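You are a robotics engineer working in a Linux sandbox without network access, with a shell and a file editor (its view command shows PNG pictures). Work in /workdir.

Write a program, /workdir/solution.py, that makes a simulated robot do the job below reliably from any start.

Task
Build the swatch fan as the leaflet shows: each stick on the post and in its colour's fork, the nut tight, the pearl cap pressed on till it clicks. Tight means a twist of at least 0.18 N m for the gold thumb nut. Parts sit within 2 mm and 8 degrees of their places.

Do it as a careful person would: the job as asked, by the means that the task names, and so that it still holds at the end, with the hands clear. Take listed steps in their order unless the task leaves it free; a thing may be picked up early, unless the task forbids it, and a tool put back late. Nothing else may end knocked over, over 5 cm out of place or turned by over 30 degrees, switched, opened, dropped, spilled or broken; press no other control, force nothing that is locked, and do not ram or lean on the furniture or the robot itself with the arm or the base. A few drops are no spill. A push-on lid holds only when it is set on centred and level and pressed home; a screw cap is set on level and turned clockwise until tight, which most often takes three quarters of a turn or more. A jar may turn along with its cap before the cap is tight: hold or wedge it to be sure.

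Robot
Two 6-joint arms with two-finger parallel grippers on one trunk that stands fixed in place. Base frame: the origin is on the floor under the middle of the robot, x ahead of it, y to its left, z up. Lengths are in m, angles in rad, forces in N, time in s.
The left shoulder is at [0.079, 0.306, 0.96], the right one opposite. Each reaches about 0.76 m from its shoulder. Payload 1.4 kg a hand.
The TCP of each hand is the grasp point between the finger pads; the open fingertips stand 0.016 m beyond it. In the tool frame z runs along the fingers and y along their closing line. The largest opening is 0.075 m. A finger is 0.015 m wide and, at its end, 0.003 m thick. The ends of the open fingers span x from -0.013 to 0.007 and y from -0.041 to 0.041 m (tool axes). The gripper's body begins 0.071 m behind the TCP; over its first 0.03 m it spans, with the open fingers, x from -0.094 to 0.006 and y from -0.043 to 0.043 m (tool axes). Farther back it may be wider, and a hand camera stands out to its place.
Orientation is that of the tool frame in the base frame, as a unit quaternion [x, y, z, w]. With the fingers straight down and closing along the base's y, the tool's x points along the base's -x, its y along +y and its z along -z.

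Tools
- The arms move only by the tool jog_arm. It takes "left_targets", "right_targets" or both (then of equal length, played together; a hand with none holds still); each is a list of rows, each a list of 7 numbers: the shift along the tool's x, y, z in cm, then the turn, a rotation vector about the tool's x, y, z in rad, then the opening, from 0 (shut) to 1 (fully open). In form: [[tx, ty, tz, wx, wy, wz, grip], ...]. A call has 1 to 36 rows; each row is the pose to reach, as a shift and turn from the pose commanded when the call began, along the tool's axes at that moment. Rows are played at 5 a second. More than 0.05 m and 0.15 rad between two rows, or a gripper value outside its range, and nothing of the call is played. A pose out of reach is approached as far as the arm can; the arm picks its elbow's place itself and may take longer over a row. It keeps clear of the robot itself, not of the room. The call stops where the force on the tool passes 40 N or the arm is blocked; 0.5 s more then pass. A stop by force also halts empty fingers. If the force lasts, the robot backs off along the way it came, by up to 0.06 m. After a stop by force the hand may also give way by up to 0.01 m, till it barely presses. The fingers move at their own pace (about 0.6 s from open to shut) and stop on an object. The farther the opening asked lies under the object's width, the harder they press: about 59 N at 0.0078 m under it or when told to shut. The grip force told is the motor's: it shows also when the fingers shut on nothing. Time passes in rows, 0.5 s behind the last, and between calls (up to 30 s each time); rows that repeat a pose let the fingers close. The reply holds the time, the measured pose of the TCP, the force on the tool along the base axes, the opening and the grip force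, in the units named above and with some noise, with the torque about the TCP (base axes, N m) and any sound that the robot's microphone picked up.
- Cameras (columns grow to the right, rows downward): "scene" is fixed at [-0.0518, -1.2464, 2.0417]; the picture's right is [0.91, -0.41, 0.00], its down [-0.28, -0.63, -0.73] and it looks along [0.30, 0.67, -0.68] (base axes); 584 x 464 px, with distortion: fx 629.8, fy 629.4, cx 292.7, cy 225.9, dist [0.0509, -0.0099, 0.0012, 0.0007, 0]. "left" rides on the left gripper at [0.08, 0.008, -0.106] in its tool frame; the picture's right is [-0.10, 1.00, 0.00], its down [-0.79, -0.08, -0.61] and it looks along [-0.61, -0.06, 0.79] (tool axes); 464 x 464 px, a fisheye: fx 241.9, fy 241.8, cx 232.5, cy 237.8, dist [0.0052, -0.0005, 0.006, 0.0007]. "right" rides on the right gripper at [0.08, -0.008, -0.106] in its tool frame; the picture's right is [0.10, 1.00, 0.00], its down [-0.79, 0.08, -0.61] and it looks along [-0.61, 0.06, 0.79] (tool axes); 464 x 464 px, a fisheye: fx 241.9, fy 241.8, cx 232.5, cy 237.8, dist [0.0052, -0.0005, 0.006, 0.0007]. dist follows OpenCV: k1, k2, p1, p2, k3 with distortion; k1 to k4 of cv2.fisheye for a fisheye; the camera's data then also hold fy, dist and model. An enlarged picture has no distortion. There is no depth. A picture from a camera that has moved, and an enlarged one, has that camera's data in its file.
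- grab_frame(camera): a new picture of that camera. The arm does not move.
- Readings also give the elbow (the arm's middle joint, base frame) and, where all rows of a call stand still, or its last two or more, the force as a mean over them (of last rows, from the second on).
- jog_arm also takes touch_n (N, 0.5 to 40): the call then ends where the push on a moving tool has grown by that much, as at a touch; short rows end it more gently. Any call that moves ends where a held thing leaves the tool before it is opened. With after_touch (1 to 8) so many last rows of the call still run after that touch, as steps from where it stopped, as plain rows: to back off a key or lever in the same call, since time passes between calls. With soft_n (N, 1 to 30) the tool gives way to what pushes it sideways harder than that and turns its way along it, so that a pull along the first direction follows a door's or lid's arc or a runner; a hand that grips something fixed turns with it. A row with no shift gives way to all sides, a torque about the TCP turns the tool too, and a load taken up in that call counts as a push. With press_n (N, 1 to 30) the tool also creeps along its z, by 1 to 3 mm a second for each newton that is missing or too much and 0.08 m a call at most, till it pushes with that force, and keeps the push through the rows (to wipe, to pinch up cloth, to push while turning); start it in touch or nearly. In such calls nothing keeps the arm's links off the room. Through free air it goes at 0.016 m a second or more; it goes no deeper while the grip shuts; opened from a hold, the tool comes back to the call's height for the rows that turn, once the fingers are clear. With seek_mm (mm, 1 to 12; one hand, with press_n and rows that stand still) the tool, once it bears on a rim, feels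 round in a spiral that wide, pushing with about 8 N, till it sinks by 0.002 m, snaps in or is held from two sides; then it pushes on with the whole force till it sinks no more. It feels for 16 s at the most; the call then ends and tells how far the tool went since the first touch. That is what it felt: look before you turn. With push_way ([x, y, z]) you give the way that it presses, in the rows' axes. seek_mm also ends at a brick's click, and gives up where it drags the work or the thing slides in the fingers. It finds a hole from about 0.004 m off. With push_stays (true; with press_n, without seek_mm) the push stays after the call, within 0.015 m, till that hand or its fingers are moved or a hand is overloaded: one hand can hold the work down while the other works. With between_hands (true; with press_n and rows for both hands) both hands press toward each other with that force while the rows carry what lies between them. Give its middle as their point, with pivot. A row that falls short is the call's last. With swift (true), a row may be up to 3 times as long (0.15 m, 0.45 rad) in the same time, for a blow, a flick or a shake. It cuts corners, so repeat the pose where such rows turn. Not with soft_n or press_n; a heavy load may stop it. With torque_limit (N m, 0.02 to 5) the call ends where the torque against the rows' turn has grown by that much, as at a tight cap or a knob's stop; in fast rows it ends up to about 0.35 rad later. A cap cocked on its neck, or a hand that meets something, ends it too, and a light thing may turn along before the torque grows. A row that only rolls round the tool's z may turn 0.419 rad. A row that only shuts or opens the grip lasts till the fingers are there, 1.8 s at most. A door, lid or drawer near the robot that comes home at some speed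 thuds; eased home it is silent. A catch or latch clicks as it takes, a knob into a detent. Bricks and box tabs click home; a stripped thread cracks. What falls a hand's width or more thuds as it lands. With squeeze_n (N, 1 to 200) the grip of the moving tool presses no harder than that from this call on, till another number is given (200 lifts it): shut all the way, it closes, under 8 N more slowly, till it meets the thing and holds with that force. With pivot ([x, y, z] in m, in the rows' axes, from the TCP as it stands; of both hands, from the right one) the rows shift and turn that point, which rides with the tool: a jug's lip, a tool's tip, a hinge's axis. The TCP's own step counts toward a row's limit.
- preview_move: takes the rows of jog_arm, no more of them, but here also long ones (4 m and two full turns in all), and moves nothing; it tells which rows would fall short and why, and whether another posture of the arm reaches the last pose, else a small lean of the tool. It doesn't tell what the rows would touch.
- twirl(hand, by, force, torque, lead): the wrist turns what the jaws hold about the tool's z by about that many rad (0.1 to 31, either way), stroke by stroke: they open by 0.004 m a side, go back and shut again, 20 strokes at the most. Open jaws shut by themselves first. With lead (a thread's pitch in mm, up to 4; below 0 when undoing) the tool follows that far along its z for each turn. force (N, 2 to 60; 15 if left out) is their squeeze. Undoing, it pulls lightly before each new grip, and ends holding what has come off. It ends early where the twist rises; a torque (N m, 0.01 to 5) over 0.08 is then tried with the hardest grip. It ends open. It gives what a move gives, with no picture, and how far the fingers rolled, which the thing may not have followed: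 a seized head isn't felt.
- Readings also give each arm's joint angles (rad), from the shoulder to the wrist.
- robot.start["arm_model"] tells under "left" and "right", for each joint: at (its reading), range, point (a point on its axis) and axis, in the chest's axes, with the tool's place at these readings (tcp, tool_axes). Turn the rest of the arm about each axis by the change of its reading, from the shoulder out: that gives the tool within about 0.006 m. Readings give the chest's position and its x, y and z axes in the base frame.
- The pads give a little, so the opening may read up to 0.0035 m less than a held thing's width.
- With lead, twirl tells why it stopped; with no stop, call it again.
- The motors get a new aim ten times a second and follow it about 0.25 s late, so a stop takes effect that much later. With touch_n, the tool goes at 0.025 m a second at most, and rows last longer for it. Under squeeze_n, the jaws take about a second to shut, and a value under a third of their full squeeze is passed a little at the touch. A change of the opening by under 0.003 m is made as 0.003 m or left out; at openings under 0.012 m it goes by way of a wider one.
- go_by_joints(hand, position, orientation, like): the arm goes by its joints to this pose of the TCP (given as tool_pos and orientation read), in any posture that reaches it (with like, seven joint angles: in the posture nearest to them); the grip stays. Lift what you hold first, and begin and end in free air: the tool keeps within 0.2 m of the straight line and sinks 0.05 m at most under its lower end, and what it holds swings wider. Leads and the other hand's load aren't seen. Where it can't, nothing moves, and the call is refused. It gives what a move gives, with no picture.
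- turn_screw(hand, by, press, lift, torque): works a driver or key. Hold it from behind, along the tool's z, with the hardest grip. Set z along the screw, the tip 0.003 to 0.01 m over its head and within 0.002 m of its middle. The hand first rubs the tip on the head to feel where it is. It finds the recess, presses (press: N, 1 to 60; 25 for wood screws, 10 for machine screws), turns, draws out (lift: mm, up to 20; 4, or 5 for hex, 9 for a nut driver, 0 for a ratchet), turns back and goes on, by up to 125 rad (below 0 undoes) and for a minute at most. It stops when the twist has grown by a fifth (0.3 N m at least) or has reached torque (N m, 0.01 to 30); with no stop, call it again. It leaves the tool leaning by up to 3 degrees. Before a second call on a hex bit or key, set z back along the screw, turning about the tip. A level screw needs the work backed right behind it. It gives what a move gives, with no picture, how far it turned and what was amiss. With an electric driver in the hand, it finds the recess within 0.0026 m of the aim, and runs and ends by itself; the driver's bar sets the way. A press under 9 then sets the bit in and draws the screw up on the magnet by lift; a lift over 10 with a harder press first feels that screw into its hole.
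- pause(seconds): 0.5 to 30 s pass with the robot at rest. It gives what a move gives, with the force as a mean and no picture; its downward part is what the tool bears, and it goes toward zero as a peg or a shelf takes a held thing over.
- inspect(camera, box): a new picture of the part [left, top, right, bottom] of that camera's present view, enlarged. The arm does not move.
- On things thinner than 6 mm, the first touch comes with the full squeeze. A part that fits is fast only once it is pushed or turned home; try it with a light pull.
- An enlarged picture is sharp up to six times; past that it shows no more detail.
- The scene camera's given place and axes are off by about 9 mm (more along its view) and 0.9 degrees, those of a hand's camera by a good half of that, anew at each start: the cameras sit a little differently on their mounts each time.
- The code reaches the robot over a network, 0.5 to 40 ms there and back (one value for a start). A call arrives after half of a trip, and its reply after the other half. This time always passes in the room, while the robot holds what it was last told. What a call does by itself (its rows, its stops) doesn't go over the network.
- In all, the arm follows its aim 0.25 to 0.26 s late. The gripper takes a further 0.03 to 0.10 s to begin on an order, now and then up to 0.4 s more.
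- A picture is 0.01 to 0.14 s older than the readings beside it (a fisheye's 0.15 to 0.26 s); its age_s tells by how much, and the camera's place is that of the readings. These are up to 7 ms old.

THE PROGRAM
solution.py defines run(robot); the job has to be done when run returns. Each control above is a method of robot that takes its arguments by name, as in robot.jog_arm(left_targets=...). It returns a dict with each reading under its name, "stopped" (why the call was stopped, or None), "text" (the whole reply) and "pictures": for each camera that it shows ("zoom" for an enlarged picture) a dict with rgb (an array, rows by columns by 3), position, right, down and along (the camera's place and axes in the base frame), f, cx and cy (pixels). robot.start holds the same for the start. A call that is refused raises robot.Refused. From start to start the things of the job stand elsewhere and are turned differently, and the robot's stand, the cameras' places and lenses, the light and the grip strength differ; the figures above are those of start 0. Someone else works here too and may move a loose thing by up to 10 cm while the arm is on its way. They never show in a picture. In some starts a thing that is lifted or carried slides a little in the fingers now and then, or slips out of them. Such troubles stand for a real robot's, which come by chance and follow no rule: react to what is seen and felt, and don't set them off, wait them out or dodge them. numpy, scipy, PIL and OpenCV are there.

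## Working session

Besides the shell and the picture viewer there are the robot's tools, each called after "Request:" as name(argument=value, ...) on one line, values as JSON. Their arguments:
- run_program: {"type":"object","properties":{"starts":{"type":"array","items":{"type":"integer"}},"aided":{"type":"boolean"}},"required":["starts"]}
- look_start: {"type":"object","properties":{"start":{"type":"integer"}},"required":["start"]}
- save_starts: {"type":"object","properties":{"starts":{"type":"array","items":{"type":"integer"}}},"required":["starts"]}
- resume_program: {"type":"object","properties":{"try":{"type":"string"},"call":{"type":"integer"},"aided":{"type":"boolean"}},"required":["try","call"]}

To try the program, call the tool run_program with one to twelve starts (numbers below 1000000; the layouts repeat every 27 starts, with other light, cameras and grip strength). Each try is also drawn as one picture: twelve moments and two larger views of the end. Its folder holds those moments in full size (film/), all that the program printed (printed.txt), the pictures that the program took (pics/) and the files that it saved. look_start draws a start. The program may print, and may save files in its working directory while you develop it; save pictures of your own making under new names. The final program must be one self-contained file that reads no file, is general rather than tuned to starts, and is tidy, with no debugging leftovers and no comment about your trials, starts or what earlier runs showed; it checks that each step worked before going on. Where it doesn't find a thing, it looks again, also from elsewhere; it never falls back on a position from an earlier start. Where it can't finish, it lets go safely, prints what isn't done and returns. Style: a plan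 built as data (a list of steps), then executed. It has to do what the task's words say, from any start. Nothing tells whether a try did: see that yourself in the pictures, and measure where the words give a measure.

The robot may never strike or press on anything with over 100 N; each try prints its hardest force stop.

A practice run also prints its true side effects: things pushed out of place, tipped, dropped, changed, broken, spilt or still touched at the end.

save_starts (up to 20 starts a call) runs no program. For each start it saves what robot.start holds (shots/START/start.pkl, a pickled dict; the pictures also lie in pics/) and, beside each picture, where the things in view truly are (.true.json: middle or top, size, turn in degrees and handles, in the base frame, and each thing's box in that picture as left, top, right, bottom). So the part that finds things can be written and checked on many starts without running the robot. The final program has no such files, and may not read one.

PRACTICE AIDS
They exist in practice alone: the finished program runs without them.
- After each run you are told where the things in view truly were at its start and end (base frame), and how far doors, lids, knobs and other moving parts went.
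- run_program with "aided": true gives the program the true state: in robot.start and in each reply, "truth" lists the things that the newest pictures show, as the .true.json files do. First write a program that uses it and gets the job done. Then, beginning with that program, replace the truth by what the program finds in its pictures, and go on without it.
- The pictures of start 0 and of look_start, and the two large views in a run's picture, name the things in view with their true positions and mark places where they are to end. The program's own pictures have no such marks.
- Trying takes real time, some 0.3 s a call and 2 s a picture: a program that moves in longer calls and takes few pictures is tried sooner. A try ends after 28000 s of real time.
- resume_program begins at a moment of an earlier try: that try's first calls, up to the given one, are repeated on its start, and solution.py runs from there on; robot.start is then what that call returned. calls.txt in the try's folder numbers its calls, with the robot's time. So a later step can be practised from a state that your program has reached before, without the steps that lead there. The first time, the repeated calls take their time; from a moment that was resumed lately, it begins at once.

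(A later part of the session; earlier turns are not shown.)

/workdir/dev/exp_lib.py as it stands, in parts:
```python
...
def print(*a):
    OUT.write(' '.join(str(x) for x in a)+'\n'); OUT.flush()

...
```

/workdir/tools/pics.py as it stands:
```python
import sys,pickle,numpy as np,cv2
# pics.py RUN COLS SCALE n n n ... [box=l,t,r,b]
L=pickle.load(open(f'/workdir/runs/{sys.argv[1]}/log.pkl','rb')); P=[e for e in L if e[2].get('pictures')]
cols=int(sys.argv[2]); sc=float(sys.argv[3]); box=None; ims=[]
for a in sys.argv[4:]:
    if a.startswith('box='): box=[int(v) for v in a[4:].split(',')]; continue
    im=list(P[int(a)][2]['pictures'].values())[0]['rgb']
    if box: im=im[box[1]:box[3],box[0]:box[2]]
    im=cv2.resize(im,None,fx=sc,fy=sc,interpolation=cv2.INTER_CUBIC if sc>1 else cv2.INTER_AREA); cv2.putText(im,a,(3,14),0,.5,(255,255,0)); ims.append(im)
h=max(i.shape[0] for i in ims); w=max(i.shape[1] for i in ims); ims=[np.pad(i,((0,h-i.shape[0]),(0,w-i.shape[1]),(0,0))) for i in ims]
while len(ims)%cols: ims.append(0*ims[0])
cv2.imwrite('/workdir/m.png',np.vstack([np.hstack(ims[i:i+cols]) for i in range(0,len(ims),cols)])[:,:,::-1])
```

Request:
run_program(starts=[6,1,10,5], aided=true)

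```text
start 6: the program ran to its end; ended at 338 s after 194 calls; force stops 0; side effects: sf teal is still touched; picture: runs/013_start6/film.png
truly, at the start (base frame, m): swatch fan stand middle [0.412, -0.019, 0.778], turned -104.0 degrees; red swatch stick middle [0.442, 0.196, 0.762], turned -91.0 degrees; orange swatch stick middle [0.469, -0.268, 0.762], turned -92.0 degrees; yellow swatch stick middle [0.443, 0.276, 0.762], turned -91.0 degrees; green swatch stick middle [0.47, -0.228, 0.762], turned -92.0 degrees; teal swatch stick middle [0.442, 0.156, 0.762], turned -91.0 degrees; blue swatch stick middle [0.466, -0.347, 0.762], turned -92.0 degrees; purple swatch stick middle [0.444, 0.316, 0.762], turned -91.0 degrees; pink swatch stick middle [0.467, -0.307, 0.762], turned -92.0 degrees; white swatch stick middle [0.471, -0.188, 0.762], turned -92.0 degrees; black swatch stick middle [0.443, 0.236, 0.762], turned -91.0 degrees; hub cover middle [0.376, -0.204, 0.752], turned -92.0 degrees; gold thumb nut middle [0.374, -0.264, 0.754], turned -92.0 degrees; pearl cap middle [0.372, -0.324, 0.757], turned -92.0 degrees; stick board middle [0.451, 0.236, 0.75], turned -91.0 degrees; black powder jar middle [0.546, -0.54, 0.761], turned -90.0 degrees
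truly, at the end (base frame, m): swatch fan stand middle [0.412, -0.011, 0.778], turned -130.0 degrees; red swatch stick middle [0.441, 0.037, 0.764], turned -31.0 degrees; orange swatch stick middle [0.457, 0.023, 0.766], turned -53.0 degrees; yellow swatch stick middle [0.467, 0.003, 0.768], turned -75.0 degrees; green swatch stick middle [0.468, -0.019, 0.77], turned -97.0 degrees; teal swatch stick middle [0.461, -0.039, 0.773], turned -119.0 degrees; blue swatch stick middle [0.466, -0.347, 0.762], turned -92.0 degrees; purple swatch stick middle [0.444, 0.316, 0.762], turned -91.0 degrees; pink swatch stick middle [0.467, -0.307, 0.762], turned -92.0 degrees; white swatch stick middle [0.471, -0.188, 0.762], turned -92.0 degrees; black swatch stick middle [0.443, 0.236, 0.762], turned -91.0 degrees; hub cover middle [0.376, -0.204, 0.752], turned -92.0 degrees; gold thumb nut middle [0.374, -0.264, 0.754], turned -92.0 degrees; pearl cap middle [0.372, -0.324, 0.757], turned -92.0 degrees; swatch fan leaflet middle [0.69, 0.001, 0.873], turned -88.0 degrees; nut and stick board middle [0.452, -0.267, 0.75], turned -92.0 degrees
3, in lay_stick
    held, lying = self.see_both(arm, number, held, 0)
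                  ~~~~~~~~~~~~~^^^^^^^^^^^^^^^^^^^^^^
  File "solution.py", line 1297, in see_both
    raise Trouble(f"the {NAMES[number]} stick is not seen in the hand")
<run_path>.Trouble: the teal stick is not seen in the hand

start 1: the program ran to its end; ended at 144 s after 80 calls; force stops 0; side effects: none; picture: runs/013_start1/film.png
truly, at the start (base frame, m): swatch fan stand middle [0.538, -0.029, 0.778], turned -98.0 degrees; red swatch stick middle [0.534, 0.17, 0.762], turned -88.0 degrees; orange swatch stick middle [0.571, -0.312, 0.762], turned -111.0 degrees; yellow swatch stick middle [0.531, 0.25, 0.762], turned -88.0 degrees; green swatch stick middle [0.585, -0.275, 0.762], turned -111.0 degrees; teal swatch stick middle [0.536, 0.13, 0.762], turned -88.0 degrees; blue swatch stick middle [0.543, -0.387, 0.762], turned -111.0 degrees; purple swatch stick middle [0.529, 0.29, 0.762], turned -88.0 degrees; pink swatch stick middle [0.557, -0.349, 0.762], turned -111.0 degrees; white swatch stick middle [0.599, -0.237, 0.762], turned -111.0 degrees; black swatch stick middle [0.533, 0.21, 0.762], turned -88.0 degrees; hub cover middle [0.62, -0.193, 0.744], turned 75.0 degrees; gold thumb nut middle [0.48, -0.264, 0.754], turned 14.0 degrees; pearl cap middle [0.438, -0.352, 0.757], turned 173.0 degrees; stick board middle [0.541, 0.21, 0.75], turned -88.0 degrees; black powder jar middle [0.596, -0.54, 0.761], turned -90.0 degrees
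truly, at the end (base frame, m): swatch fan stand middle [0.397, -0.081, 0.778], turned 171.0 degrees; red swatch stick middle [0.534, 0.17, 0.762], turned -88.0 degrees; orange swatch stick middle [0.571, -0.312, 0.762], turned -111.0 degrees; yellow swatch stick middle [0.531, 0.25, 0.762], turned -88.0 degrees; green swatch stick middle [0.585, -0.275, 0.762], turned -111.0 degrees; teal swatch stick middle [0.536, 0.13, 0.762], turned -88.0 degrees; blue swatch stick middle [0.543, -0.387, 0.762], turned -111.0 degrees; purple swatch stick middle [0.529, 0.29, 0.762], turned -88.0 degrees; pink swatch stick middle [0.557, -0.349, 0.762], turned -111.0 degrees; white swatch stick middle [0.599, -0.237, 0.762], turned -111.0 degrees; black swatch stick middle [0.533, 0.21, 0.762], turned -88.0 degrees; hub cover middle [0.62, -0.193, 0.744], turned 75.0 degrees; gold thumb nut middle [0.48, -0.264, 0.754], turned 14.0 degrees; pearl cap middle [0.438, -0.352, 0.757], turned 173.0 degrees; stick board middle [0.541, 0.21, 0.75], turned -88.0 degrees; swatch fan leaflet middle [0.765, 0.051, 0.873], turned -90.0 degrees
truly, parts that move: door lever turns from 0 (shut) to 40 (open) degrees: -0 at the start, -0 to -0 on the way, -0 at the end
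 File "solution.py", line 1305, in lay_stick
    arm, held = self.pick_stick(number)
                ~~~~~~~~~~~~~~~^^^^^^^^
  File "solution.py", line 1282, in pick_stick
    raise Trouble(f"the {NAMES[number]} stick could not be picked up")
<run_path>.Trouble: the red stick could not be picked up

start 10: the program ran to its end; ended at 264 s after 150 calls; force stops 0; side effects: none; picture: runs/013_start10/film.png
truly, at the start (base frame, m): swatch fan stand middle [0.474, 0.132, 0.778], turned -12.0 degrees; red swatch stick middle [0.478, 0.369, 0.762], turned -106.0 degrees; orange swatch stick middle [0.478, -0.145, 0.762], turned -90.0 degrees; yellow swatch stick middle [0.5, 0.446, 0.762], turned -106.0 degrees; green swatch stick middle [0.478, -0.105, 0.762], turned -90.0 degrees; teal swatch stick middle [0.468, 0.33, 0.762], turned -106.0 degrees; blue swatch stick middle [0.478, -0.225, 0.762], turned -90.0 degrees; purple swatch stick middle [0.511, 0.484, 0.762], turned -106.0 degrees; pink swatch stick middle [0.478, -0.185, 0.762], turned -90.0 degrees; white swatch stick middle [0.478, -0.065, 0.762], turned -90.0 degrees; black swatch stick middle [0.489, 0.407, 0.762], turned -106.0 degrees; hub cover middle [0.469, -0.134, 0.752], turned -37.0 degrees; gold thumb nut middle [0.352, -0.126, 0.75], turned 101.0 degrees; pearl cap middle [0.332, -0.194, 0.748], turned -111.0 degrees; stick board middle [0.497, 0.405, 0.75], turned -106.0 degrees; purple powder jar middle [0.546, -0.455, 0.761], turned -90.0 degrees
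truly, at the end (base frame, m): swatch fan stand middle [0.369, 0.087, 0.778], turned -126.0 degrees; orange swatch stick middle [0.478, -0.145, 0.762], turned -90.0 degrees; yellow swatch stick middle [0.5, 0.446, 0.762], turned -106.0 degrees; green swatch stick middle [0.478, -0.105, 0.762], turned -90.0 degrees; blue swatch stick middle [0.478, -0.225, 0.762], turned -90.0 degrees; purple swatch stick middle [0.511, 0.484, 0.762], turned -106.0 degrees; pink swatch stick middle [0.478, -0.185, 0.762], turned -90.0 degrees; white swatch stick middle [0.478, -0.065, 0.762], turned -90.0 degrees; hub cover middle [0.469, -0.134, 0.752], turned -37.0 degrees; gold thumb nut middle [0.352, -0.126, 0.75], turned 101.0 degrees; pearl cap middle [0.332, -0.194, 0.748], turned -111.0 degrees; nut and stick board middle [0.461, -0.145, 0.75], turned -90.0 degrees; black powder jar middle [0.546, -0.39, 0.761], turned -90.0 degrees; purple powder jar middle [0.546, -0.455, 0.761], turned -90.0 degrees; swatch fan leaflet middle [0.715, 0.169, 0.873], turned -90.0 degrees; yellow powder jar middle [0.611, -0.39, 0.761], turned -90.0 degrees

  File "solution.py", line 1184, in face_stand
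    self.move_stand(stands[merit.argmax()])
    ~~~~~~~~~~~~~~~^^^^^^^^^^^^^^^^^^^^^^^^
  File "solution.py", line 1224, in move_stand
    raise Trouble("the stand does not go where it should")
<run_path>.Trouble: the stand does not go where it should

start 5: the program ran to its end; ended at 268 s after 152 calls; force stops 0; side effects: none; picture: runs/013_start5/film.png
truly, at the start (base frame, m): swatch fan stand middle [0.557, 0.024, 0.778], turned -81.0 degrees; red swatch stick middle [0.53, 0.232, 0.762], turned -75.0 degrees; orange swatch stick middle [0.573, -0.273, 0.762], turned -92.0 degrees; yellow swatch stick middle [0.509, 0.309, 0.762], turned -75.0 degrees; green swatch stick middle [0.575, -0.233, 0.762], turned -92.0 degrees; teal swatch stick middle [0.54, 0.193, 0.762], turned -75.0 degrees; blue swatch stick middle [0.571, -0.353, 0.762], turned -92.0 degrees; purple swatch stick middle [0.498, 0.347, 0.762], turned -75.0 degrees; pink swatch stick middle [0.572, -0.313, 0.762], turned -92.0 degrees; white swatch stick middle [0.576, -0.193, 0.762], turned -92.0 degrees; black swatch stick middle [0.519, 0.27, 0.762], turned -75.0 degrees; hub cover middle [0.498, -0.161, 0.749], turned 39.0 degrees; gold thumb nut middle [0.452, -0.23, 0.751], turned -24.0 degrees; pearl cap middle [0.464, -0.3, 0.757], turned 161.0 degrees; door lever middle [0.138, 0.672, 1.021], turned to -0.0 degrees (shut 0.0, open 40.0); stick board middle [0.527, 0.272, 0.75], turned -75.0 degrees
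truly, at the end (base frame, m): swatch fan stand middle [0.471, -0.011, 0.778], turned -156.0 degrees; red swatch stick middle [0.53, 0.232, 0.762], turned -75.0 degrees; orange swatch stick middle [0.573, -0.273, 0.762], turned -92.0 degrees; green swatch stick middle [0.575, -0.233, 0.762], turned -92.0 degrees; teal swatch stick middle [0.54, 0.193, 0.762], turned -75.0 degrees; blue swatch stick middle [0.571, -0.353, 0.762], turned -92.0 degrees; pink swatch stick middle [0.572, -0.313, 0.762], turned -92.0 degrees; white swatch stick middle [0.576, -0.193, 0.762], turned -92.0 degrees; black swatch stick middle [0.519, 0.27, 0.762], turned -75.0 degrees; hub cover middle [0.498, -0.161, 0.749], turned 39.0 degrees; gold thumb nut middle [0.452, -0.23, 0.751], turned -24.0 degrees; pearl cap middle [0.464, -0.3, 0.757], turned 161.0 degrees; stick board middle [0.527, 0.272, 0.75], turned -75.0 degrees; nut and stick board middle [0.556, -0.272, 0.75], turned -92.0 degrees; door lever middle [0.138, 0.672, 1.021], turned to -0.0 degrees (shut 0.0, open 40.0); swatch fan leaflet middle [0.79, 0.035, 0.873], turned -91.0 degrees
truly, parts that move: door lever turns from 0 (shut) to 40 (open) degrees: -0 at the start, -0 to -0 on the way, -0 at the end

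  File "solution.py", line 1184, in face_stand
    self.move_stand(stands[merit.argmax()])
    ~~~~~~~~~~~~~~~^^^^^^^^^^^^^^^^^^^^^^^^
  File "solution.py", line 1224, in move_stand
    raise Trouble("the stand does not go where it should")
<run_path>.Trouble: the stand does not go where it should
```

```bash
cd /workdir; for s in 1 10 5; do echo == $s; grep -v "cal \|fingers" runs/013_start$s/out.txt | cut -c1-200 | head -32; done; tail -1 runs/013_start6/out.txt
```

```text
== 1
[8/4] DONE find the fingertips
[38/18] errors [array([ 1.5, -1.5, -0.4,  0.2, -0.2, -2.7]), array([-2.1, -0.5,  1. ,  4.3, -1. , -2.2])] [array([-0.04, -0.05, -0.12, -0.11]), array([-0.01,  0.01,  0.04, -0.02])] [ 0.53 -0.04  0.74]
[38/18] DONE calibrate the arms
[38/18] sticks {0: ([0.5313, 0.1559, 0.762], 0), 1: ([0.5461, -0.3258, 0.762], -21), 2: ([0.5307, 0.2385, 0.762], 2), 3: ([0.5609, -0.2893, 0.762], -21), 4: ([0.5315, 0.1156, 0.762], -1), 5: ([0.5159,
[38/18] DONE find the sticks
[38/18] face [ 0.39 -0.1 ] 169 [0.24 0.24 0.24 0.24 0.24]
[38/18] stand off [-138.15  -53.31] -91
[48/19] lift 29.42 2.629
[54/20] stand off [ 8.12 -6.5 ] -1
[54/20] DONE bring the stand within reach
[57/21] hover 0 left 32 0.9 [ 1.48  1.16 -2.36 -0.02 -0.25  1.28] z 0.7596
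[59/22]   at grip 0 [-0.86  1.73 -1.38] z 0.76
[62/23] hover 0 left 32 0.88 [ 0.47 -0.55 -0.62 -0.09 -0.17 -0.08] z 0.759
[64/24]   at grip 0 [-1.61  1.76 -0.89] z 0.7597
[67/25] hover 0 left 32 0.87 [ 0.12  0.2  -0.57  0.02 -0.09 -0.01] z 0.7584
[69/26]   at grip 0 [-0.71  0.67  0.11] z 0.7591
[72/27] hover 0 left 32 0.87 [ 0.13 -0.41 -0.02  0.01  0.01 -0.01] z 0.7584
[74/28]   at grip 0 [-0.43  0.12  0.49] z 0.7591
[77/29] hover 0 left 32 0.9 [ 0.07  0.33 -0.21  0.03 -0.18 -0.09] z 0.7582
[79/30]   at grip 0 [-1.28 -0.12 -0.8 ] z 0.7591
[80/30] Traceback (most recent call last):
  File "solution.py", line 1421, in run
    _run(rec)
    ~~~~^^^^^
  File "solution.py", line 1368, in run
    step(*arguments)
    ~~~~^^^^^^^^^^^^
  File "solution.py", line 1305, in lay_stick
    arm, held = self.pick_stick(number)
                ~~~~~~~~~~~~~~~^^^^^^^^
  File "solution.py", line 1282, in pick_stick
    raise Trouble(f"the {NAMES[number]} stick could not be picked up")
== 10
[8/4] DONE find the fingertips
[38/18] errors [array([-0.9, -1.1,  0. , -0.5, -1.3, -3. ]), array([ 0.1,  0.5, -0.2,  0.2,  0.3,  1.4])] [array([-0.02,  0.04, -0.17, -0.1 ]), array([ 0.01, -0.  , -0.04, -0.15])] [0.48 0.13 0.74]
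[38/18] DONE calibrate the arms
[38/18] sticks {0: ([0.4794, 0.3734, 0.762], -15), 1: ([0.473, -0.1464, 0.762], 2), 2: ([0.5007, 0.4511, 0.762], -13), 3: ([0.4723, -0.1072, 0.762], 1), 4: ([0.4689, 0.3347, 0.762], -15), 5: ([0.4745,
[38/18] DONE find the sticks
[38/18] face [0.39 0.08] -124 [0.3  0.25 0.25 0.25 0.25]
[38/18] stand off [-86.82 -50.96] -112
[49/19] lift 32.54 4.943
[55/20] stand off [16.36 -7.89] 1
[65/21] lift 29.72 5.212
[71/22] stand off [18.48 -4.05] 3
[81/23] lift 29.66 4.833
[87/24] stand off [19.15 -2.44] 2
[97/25] lift 29.85 5.417
[103/26] stand off [19.32 -4.25] 2
[113/27] lift 29.78 5.115
[119/28] stand off [20.24 -3.6 ] 2
[128/29] lift 25.29 4.498
[134/30] stand off [20.46 -3.91] 2
[144/31] lift 30.01 5.434
[150/32] Traceback (most recent call last):
  File "solution.py", line 1421, in run
    _run(rec)
    ~~~~^^^^^
  File "solution.py", line 1368, in run
    step(*arguments)
    ~~~~^^^^^^^^^^^^
  File "solution.py", line 1184, in face_stand
    self.move_stand(stands[merit.argmax()])
    ~~~~~~~~~~~~~~~^^^^^^^^^^^^^^^^^^^^^^^^
  File "solution.py", line 1224, in move_stand
    raise Trouble("the stand does not go where it should")
== 5
[8/4] DONE find the fingertips
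[38/18] errors [array([-0.4, -2.5,  0.4,  0.7,  0.2, -1.6]), array([ 1.3,  1.1, -0.6, -0. ,  2.5, -2. ])] [array([-0.05, -0.04, -0.08, -0.06]), array([ 0.02, -0.05, -0.07, -0.21])] [0.56 0.03 0.74]
[38/18] DONE calibrate the arms
[38/18] sticks {0: ([0.5272, 0.2347, 0.762], 15), 1: ([0.5729, -0.2705, 0.762], 0), 2: ([0.5055, 0.3137, 0.762], 16), 3: ([0.5734, -0.2331, 0.762], -3), 4: ([0.5375, 0.1958, 0.762], 15), 5: ([0.572, -
[38/18] DONE find the sticks
[38/18] face [ 0.49 -0.01] -158 [0.15 0.15 0.15 0.15 0.15]
[38/18] stand off [-69.03 -33.69] -77
[49/19] lift 28.77 1.795
[55/20] stand off [ -4.56 -15.43] -24
[65/21] lift 29.34 2.552
[71/22] stand off [  0.7  -25.06] -9
[81/23] lift 30.72 3.528
[87/24] stand off [  5.17 -19.33] -3
[97/25] lift 30.36 3.402
[103/26] stand off [ 15.56 -16.99] -8
[113/27] lift 28.42 3.423
[119/28] stand off [  9.7 -17. ] -1
[130/29] lift 29.99 3.162
[136/30] stand off [12.69 -3.91] -4
[146/31] lift 30.41 3.09
[152/32] Traceback (most recent call last):
  File "solution.py", line 1421, in run
    _run(rec)
    ~~~~^^^^^
  File "solution.py", line 1368, in run
    step(*arguments)
    ~~~~^^^^^^^^^^^^
  File "solution.py", line 1184, in face_stand
    self.move_stand(stands[merit.argmax()])
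    ~~~~~~~~~~~~~~~^^^^^^^^^^^^^^^^^^^^^^^^
  File "solution.py", line 1224, in move_stand
    raise Trouble("the stand does not go where it should")
[194/75] END real 473.7 cpu 54.96
```

```bash
cd /workdir; grep -v "cal \|fingers\|see" runs/013_start6/out.txt | cut -c1-170 | head -75; grep see runs/013_start6/out.txt | tail -12 | cut -c1-170
```

```text
[10/5] DONE find the fingertips
[46/21] errors [array([-0.3,  0.7,  0.5,  2.5,  2.7,  0.5]), array([ 0.1, -1.9,  1.2, -0.8, -1.9, -2.1])] [array([ 0.01,  0.01, -0.03,  0.02]), array([-0.03,  0.06, -0.11
[46/21] DONE calibrate the arms
[46/21] sticks {0: ([0.4288, 0.2059, 0.762], 0), 1: ([0.4635, -0.2641, 0.762], -2), 2: ([0.4294, 0.2863, 0.762], 1), 3: ([0.464, -0.2245, 0.762], -2), 4: ([0.4284, 0.1663
[46/21] DONE find the sticks
[46/21] face [ 0.41 -0.01] -131 [0.3  0.28 0.28 0.28 0.28]
[46/21] stand off [0. 0.] -28
[57/22] lift 30.67 3.665
[63/23] stand off [ 1.38 -7.39] -1
[63/23] DONE bring the stand within reach
[65/24] hover 0 left 12 0.92 [ 2.48 -0.43 -4.12  0.06 -0.03  0.73] z 0.7579
[67/25]   at grip 0.94 [1.15 0.23 0.12] z 0.7581
[74/27]   stage 58 ring [-0.74  0.84 -1.8 ] fork [-0.75  1.21 -2.47] F [-0.8, 0.5, 0.3]
[76/28]   stage 26 ring [-0.47  1.66 -2.7 ] fork [-0.47  1.4  -2.68] F [-0.2, -0.4, 0.0]
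[78/29]   stage 26 ring [ 0.47  0.68 -0.84] fork [ 0.47  0.73 -1.22] F [-0.7, -0.5, -1.0]
[80/30]   stage 26 ring [ 1.21  1.   -1.48] fork [ 1.21  1.45 -1.55] F [0.6, -0.3, -0.4]
[82/31]   stage 18 ring [ 0.19 -1.1   2.36] fork [ 0.18 -1.19  2.23] F [0.3, 0.6, -0.1]
[84/32]   stage 7.5 ring [-0.07 -0.32  0.2 ] fork [-0.07 -0.43  0.49] F [-0.5, -0.2, 0.1]
[86/33]   stage -1.5 ring [-0.08 -0.15 -0.22] fork [-0.08 -0.18 -0.36] F [-1.1, 1.0, -0.1]
[89/34] laid 0 0.97 0.97 [-0.23 -0.15 -0.85 -0.23 -0.19 -0.83] t 179.4
[89/34] DONE lay the red stick
[93/35] hover 1 right 20 0.95 [ 1.63  1.63 -4.32 -0.11 -0.06  0.66] z 0.7577
[95/36]   at grip 0.93 [-0.81 -0.62 -0.61] z 0.7576
[102/38]   stage 56 ring [-0.06  0.22 -0.09] fork [-0.06  0.43  0.06] F [-0.5, 0.0, 0.3]
[104/39]   stage 24 ring [0.24 0.46 0.32] fork [0.24 0.37 0.36] F [-0.7, -0.5, 0.2]
[106/40]   stage 16 ring [ 0.54 -0.07 -0.78] fork [ 0.54  0.01 -0.72] F [-0.3, 0.1, -0.5]
[108/41]   stage 7.5 ring [0.54 0.35 0.34] fork [0.54 0.44 0.23] F [1.2, 0.3, -1.0]
[110/42]   stage -1.5 ring [ 0.65  0.16 -0.68] fork [ 0.65  0.32 -0.85] F [0.6, 0.4, 0.1]
[113/43] laid 1 0.85 0.97 [-0.28  0.04 -0.58 -0.28  0.45 -0.7 ] t 215.4
[113/43] DONE lay the orange stick
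[117/44] hover 2 left 16 0.85 [ 1.33  0.34 -3.63 -0.03  0.07 -0.28] z 0.7584
[119/45]   at grip 0.96 [ 0.57  0.12 -0.28] z 0.7586
[126/47]   stage 54 ring [-0.5  -0.57 -0.13] fork [-0.5  -1.1  -0.18] F [0.1, 0.3, -0.9]
[128/48]   stage 22 ring [ 0.12  0.82 -0.9 ] fork [ 0.12  1.   -1.23] F [0.6, -0.3, 0.1]
[130/49]   stage 22 ring [ 1.07  0.83 -1.45] fork [ 1.07  1.02 -1.38] F [-0.5, 0.8, 0.1]
[132/50]   stage 22 ring [ 0.16  0.9  -0.46] fork [ 0.16  0.89 -0.49] F [-0.4, 0.2, -0.8]
[134/51]   stage 14 ring [ 0.74 -0.72  3.31] fork [ 0.74 -0.49  3.18] F [0.4, -0.7, 0.0]
[136/52]   stage 7.5 ring [0.94 0.01 1.01] fork [0.93 0.2  1.03] F [0.7, 0.7, 0.7]
[138/53]   stage -1.5 ring [ 0.62 -0.41  0.05] fork [ 0.62 -0.52 -0.43] F [-0.3, -0.8, -0.8]
[141/54] laid 2 0.77 0.94 [-0.4  -0.06 -0.31 -0.41 -1.16 -0.43] t 257.4
[141/54] DONE lay the yellow stick
[145/55] hover 3 right 16 0.97 [ 2.1   2.6  -4.4  -0.17 -0.05  0.97] z 0.7576
[147/56]   at grip 0.88 [ 0.43 -0.79 -0.05] z 0.7575
[154/58]   stage 52 ring [0.15 0.48 1.7 ] fork [0.15 0.72 1.6 ] F [-0.7, 0.1, -0.1]
[156/59]   stage 20 ring [-0.35 -1.59 -1.79] fork [-0.35 -1.39 -2.2 ] F [-0.1, 0.4, 0.1]
[158/60]   stage 20 ring [-0.98 -0.48 -0.66] fork [-0.98 -0.3  -0.61] F [-0.5, -0.6, 0.5]
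[160/61]   stage 20 ring [-0.73 -0.56 -1.37] fork [-0.73 -0.59 -1.66] F [-1.2, -0.2, 0.8]
[162/62]   stage 12 ring [ 0.03  0.25 -0.04] fork [ 0.03 -0.08  0.32] F [0.0, 0.2, -0.9]
[164/63]   stage 7.5 ring [0.08 0.44 0.98] fork [0.08 0.54 0.87] F [-0.4, 0.1, -0.8]
[166/64]   stage -1.5 ring [ 0.22 -0.39 -0.62] fork [ 0.22 -0.56 -0.26] F [-1.0, -0.3, 0.1]
[169/65] laid 3 0.92 0.95 [-0.32 -0.44  0.06 -0.32 -0.65 -0.59] t 298.8
[169/65] DONE lay the green stick
[173/66] hover 4 left 20 0.94 [ 3.96 -1.81 -3.78 -0.01 -0.17  0.55] z 0.7582
[175/67]   at grip 0.97 [-0.58  0.14 -0.39] z 0.7584
[182/69]   stage 50 ring [-1.84 -0.04 -2.95] fork [-1.85 -0.26 -3.85] F [-0.4, 0.5, -0.7]
[184/70]   stage 50 ring [ 0.55 -0.8  -0.73] fork [ 0.55 -1.02 -0.59] F [-0.3, -0.6, 0.2]
[186/71]   stage 18 ring [ 1.29 -0.04  1.83] fork [ 1.29 -0.23  1.66] F [-0.4, 0.2, 0.5]
[188/72]   stage 18 ring [ 0.28 -0.17  0.25] fork [ 0.28 -0.25  0.21] F [-0.1, 0.3, 0.0]
[190/73]   stage 10 ring [ 0.49  0.1  -0.43] fork [0.48 0.1  0.21] F [-0.8, -0.4, -0.9]
[192/74]   stage -1.5 ring [ 2.16 -0.28 -1.39] fork [ 2.16 -0.56 -1.4 ] F [0.2, -0.2, -0.1]
[194/75] Traceback (most recent call last):
  File "solution.py", line 1421, in run
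    _run(rec)
    ~~~~^^^^^
  File "solution.py", line 1368, in run
    step(*arguments)
    ~~~~^^^^^^^^^^^^
  File "solution.py", line 1323, in lay_stick
                  ~~~~~~~~~~~~~^^^^^^^^^^^^^^^^^^^^^^

[194/75] END real 473.7 cpu 54.96
[180/68]     see 0.93 69 0.93 201 hand [-0.03 -0.77  0.41  0.15  0.23  0.37] stand [-0.15  1.38 -0.45  0.25  0.01  0.01]
[182/69]     see 0.84 63 0.96 220 hand [-0.26  0.09  0.57  0.2   0.25 -0.09] stand [-0.48  0.23  0.82 -0.01  0.03  0.04]
[184/70]     see 0.86 64 0.95 209 hand [ 0.01  0.   -0.04 -0.02 -0.02 -0.  ] stand [-0.17 -0.07 -0.06 -0.03 -0.03  0.01]
[186/71]     see 0.88 64 0.9 227 hand [ 0.    0.03  0.08  0.28  0.06 -0.01] stand [ 0.43 -0.26 -0.26  0.06 -0.03  0.01]
[188/72]     see 0.93 65 0.92 229 hand [ 0.12 -0.   -0.27  0.25 -0.11  0.01] stand [-0.2  -0.19  0.06 -0.05  0.01  0.03]
[190/73]     see 0.86 44 0.88 218 hand [-0.03 -0.01 -0.51  0.3  -0.3  -0.01] stand [ 0.06  0.35 -0.    0.06 -0.   -0.07]
[192/74]     see 0.83 41 0.9 208 hand [ 0.64 -0.12 -0.2   0.26  0.07  0.02] stand [ 0.31 -0.38 -0.    0.05 -0.03  0.01]
[194/75]     see 0.77 40 0.89 215 hand [-1.11  0.3   1.47  1.37  0.53 -0.5 ] stand [ 0.27  0.12 -0.04  0.01  0.05  0.  ]
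    held, lying = self.see_both(arm, number, held, 0)
  File "solution.py", line 1297, in see_both
    raise Trouble(f"the {NAMES[number]} stick is not seen in the hand")
<run_path>.Trouble: the teal stick is not seen in the hand
```

```bash
cd /workdir; grep "see\|laid" runs/013_start6/out.txt | head -24 | cut -c1-150; python3 - <<'EOF'
import pickle,numpy as np
np.set_printoptions(precision=1,suppress=True)
L=pickle.load(open('/workdir/runs/013_start10/log.pkl','rb'))
for i in range(40,56):
    r=L[i][2]
    if 'left_tool_pos' in r: print(i,L[i][0],list(L[i][1])[:1],np.array(r['left_tool_pos'])*1e3,r['left_ft_force'],np.array(r['right_tool_pos'])*1e3,r['right_ft_force'],r['left_gripper_width'])
EOF
```

```text
[72/26]     see 0.96 77 0.96 171 hand [-0.21 -0.57  0.55  0.25  0.13  0.26] stand [ 0.7  -3.42 -2.75 -0.47  0.35  0.07]
[74/27]     see 0.92 76 0.97 173 hand [-0.08  0.01  0.36  0.11  0.17  0.04] stand [-0.82  0.6   1.16  0.05  0.06  0.04]
[76/28]     see 0.96 69 0.97 167 hand [ 0.02  0.02 -0.04  0.16 -0.01 -0.  ] stand [-0.3   0.05  0.02 -0.05 -0.06  0.12]
[78/29]     see 0.95 71 0.97 167 hand [-0.03  0.01  0.12  0.21  0.05 -0.03] stand [ 0.43 -0.01  0.33 -0.02  0.04 -0.05]
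[80/30]     see 0.95 71 0.97 166 hand [-0.01 -0.   -0.01  0.17  0.03  0.  ] stand [ 0.43  0.13 -0.04  0.03 -0.05 -0.07]
[82/31]     see 0.95 64 0.96 163 hand [-0.02  0.01  0.15  0.19  0.08 -0.04] stand [ 0.12  0.39 -0.2   0.01 -0.01  0.  ]
[84/32]     see 1 62 0.97 161 hand [ 0.   -0.   -0.2   0.29 -0.15  0.02] stand [ 0.01 -0.26  0.2   0.    0.05  0.01]
[86/33]     see 0.94 58 0.97 158 hand [ 0.05  0.   -0.02  0.29  0.06  0.02] stand [ 0.05 -0.35 -0.06 -0.01 -0.04  0.06]
[89/34] laid 0 0.97 0.97 [-0.23 -0.15 -0.85 -0.23 -0.19 -0.83] t 179.4
[100/37]     see 0.94 72 0.97 161 hand [-0.44 -0.23  0.23 -0.42  0.02 -0.11] stand [-2.06  1.58  1.95 -0.03  0.16  0.13]
[102/38]     see 0.96 75 0.98 161 hand [-0.12 -0.02  0.31 -0.51  0.07  0.02] stand [-0.3   0.25  0.36  0.03  0.03 -0.08]
[104/39]     see 0.96 66 0.97 171 hand [ 0.01  0.04 -0.16 -0.49 -0.05 -0.06] stand [ 0.08 -0.6   0.28 -0.06  0.09  0.01]
[106/40]     see 1 57 0.96 166 hand [-0.01  0.01  0.02 -0.2   0.   -0.02] stand [-0.16 -0.27  0.1  -0.03  0.    0.04]
[108/41]     see 0.99 56 0.94 158 hand [ 0.    0.02  0.03 -0.09  0.12 -0.07] stand [ 0.27  0.34  0.01 -0.02  0.01 -0.02]
[110/42]     see 0.85 48 0.94 152 hand [ 0.04 -0.01  0.54 -0.46  0.34 -0.07] stand [ 0.3  -0.05  0.13  0.02 -0.05 -0.03]
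[113/43] laid 1 0.85 0.97 [-0.28  0.04 -0.58 -0.28  0.45 -0.7 ] t 215.4
[124/46]     see 0.88 70 0.97 197 hand [ 0.14 -0.93 -0.15  0.09 -0.17  0.56] stand [-0.58 -0.23 -2.73  0.21 -0.21  0.21]
[126/47]     see 0.9 70 0.97 199 hand [ 0.06 -0.02 -0.08  0.2  -0.03 -0.14] stand [-0.19 -0.11  0.4   0.1  -0.02  0.02]
[128/48]     see 0.97 69 0.97 194 hand [-0.02  0.01  0.07  0.18  0.04  0.16] stand [ 0.6  -0.09 -0.05 -0.    0.02 -0.06]
[130/49]     see 0.95 68 0.97 191 hand [-0.01  0.   -0.03  0.3  -0.04 -0.03] stand [ 0.89  0.06 -0.18  0.03  0.05 -0.1 ]
[132/50]     see 0.93 67 0.96 198 hand [ 0.05 -0.02 -0.09  0.14  0.    0.01] stand [ 0.02 -0.05  0.18  0.01 -0.05  0.01]
[134/51]     see 0.94 56 0.95 192 hand [-0.2   0.08  0.52  0.29  0.17 -0.  ] stand [-0.22 -0.01 -0.22 -0.01  0.02  0.02]
[136/52]     see 1 55 0.97 189 hand [ 0.06 -0.02 -0.18  0.26 -0.05  0.03] stand [-0.03 -0.06 -0.1   0.02 -0.02  0.03]
[138/53]     see 0.9 48 0.97 188 hand [-0.07 -0.04  0.5   0.36  0.24 -0.03] stand [0.11 0.13 0.51 0.04 0.05 0.04]
40 jog_arm ['left_targets'] [473.1 131.6 850. ] [-0.6, 0.7, 0.2] [ 270.9 -422.5  929.3] [0.4, 0.8, 0.5] 0.05
42 jog_arm ['left_targets'] [472.2 131.4 781.2] [1.0, -0.1, 0.3] [ 270.9 -422.4  929.2] [-0.3, -0.1, -0.2] 0.05
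43 jog_arm ['left_targets'] [471.3 132.1 780.4] [-0.5, 0.8, 0.9] [ 270.8 -422.4  929.2] [0.5, 0.5, 0.2] 0.0106
44 jog_arm ['left_targets'] [470.9 132.1 780.8] [-1.9, 0.3, -1.2] [ 270.8 -422.4  929.2] [-0.3, 0.7, 0.3] 0.0106
45 jog_arm ['left_targets'] [470.2 131.7 781. ] [-3.6, 2.4, -2.9] [ 270.8 -422.4  929.2] [0.3, -0.7, 1.2] 0.0106
46 jog_arm ['left_targets'] [470.5 132.  781.5] [-1.4, 0.0, -6.4] [ 270.8 -422.4  929.2] [0.3, -0.4, 0.1] 0.0106
47 jog_arm ['left_targets'] [471.  132.3 782.1] [-2.1, 0.6, -7.9] [ 270.7 -422.4  929.2] [0.5, -0.9, -0.3] 0.0106
48 jog_arm ['left_targets'] [470.2 132.8 783. ] [-1.0, 0.2, -9.5] [ 270.7 -422.4  929.2] [0.2, 0.0, 0.4] 0.0106
49 jog_arm ['left_targets'] [470.3 132.5 785.4] [-1.3, 1.0, -10.6] [ 270.7 -422.4  929.2] [0.4, -0.2, 0.3] 0.0106
50 jog_arm ['left_targets'] [374.3  96.  788.9] [0.5, 0.4, -10.3] [ 270.6 -422.4  929.2] [0.4, 0.4, 0.0] 0.0106
51 jog_arm ['left_targets'] [374.1  92.9 783.8] [-3.6, 2.6, 2.7] [ 270.6 -422.3  929.2] [0.3, -0.7, 0.5] 0.0104
52 jog_arm ['left_targets'] [381.8  86.5 783.8] [0.5, 0.1, 0.0] [ 270.5 -422.3  929.2] [-0.2, -0.8, -0.3] 0.0445
53 jog_arm ['left_targets'] [382.4  84.2 848.6] [1.1, -0.3, 0.1] [ 270.5 -422.3  929.2] [-0.3, -0.2, -1.1] 0.0445
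54 jog_arm ['left_targets'] [366.5  71.1 875.2] [-1.4, 0.9, 0.5] [ 270.5 -422.3  929.2] [0.3, -0.2, -0.2] 0.0445
```

```bash
cd /workdir; python3 tools/pics.py 013_start1 2 1.5 21 22; cp m.png m1.png;  python3 tools/pics.py 013_start6 4 1.6 68 71 74 75 box=110,40,370,330; python3 - <<'EOF'
import cv2,numpy as np
a=cv2.imread('/workdir/m1.png'); b=cv2.imread('/workdir/m.png'); w=max(a.shape[1],b.shape[1])
cv2.imwrite('/workdir/m.png',np.vstack([np.pad(x,((0,0),(0,w-x.shape[1]),(0,0))) for x in (a,b)]))
EOF
```

```text
(no output)
```

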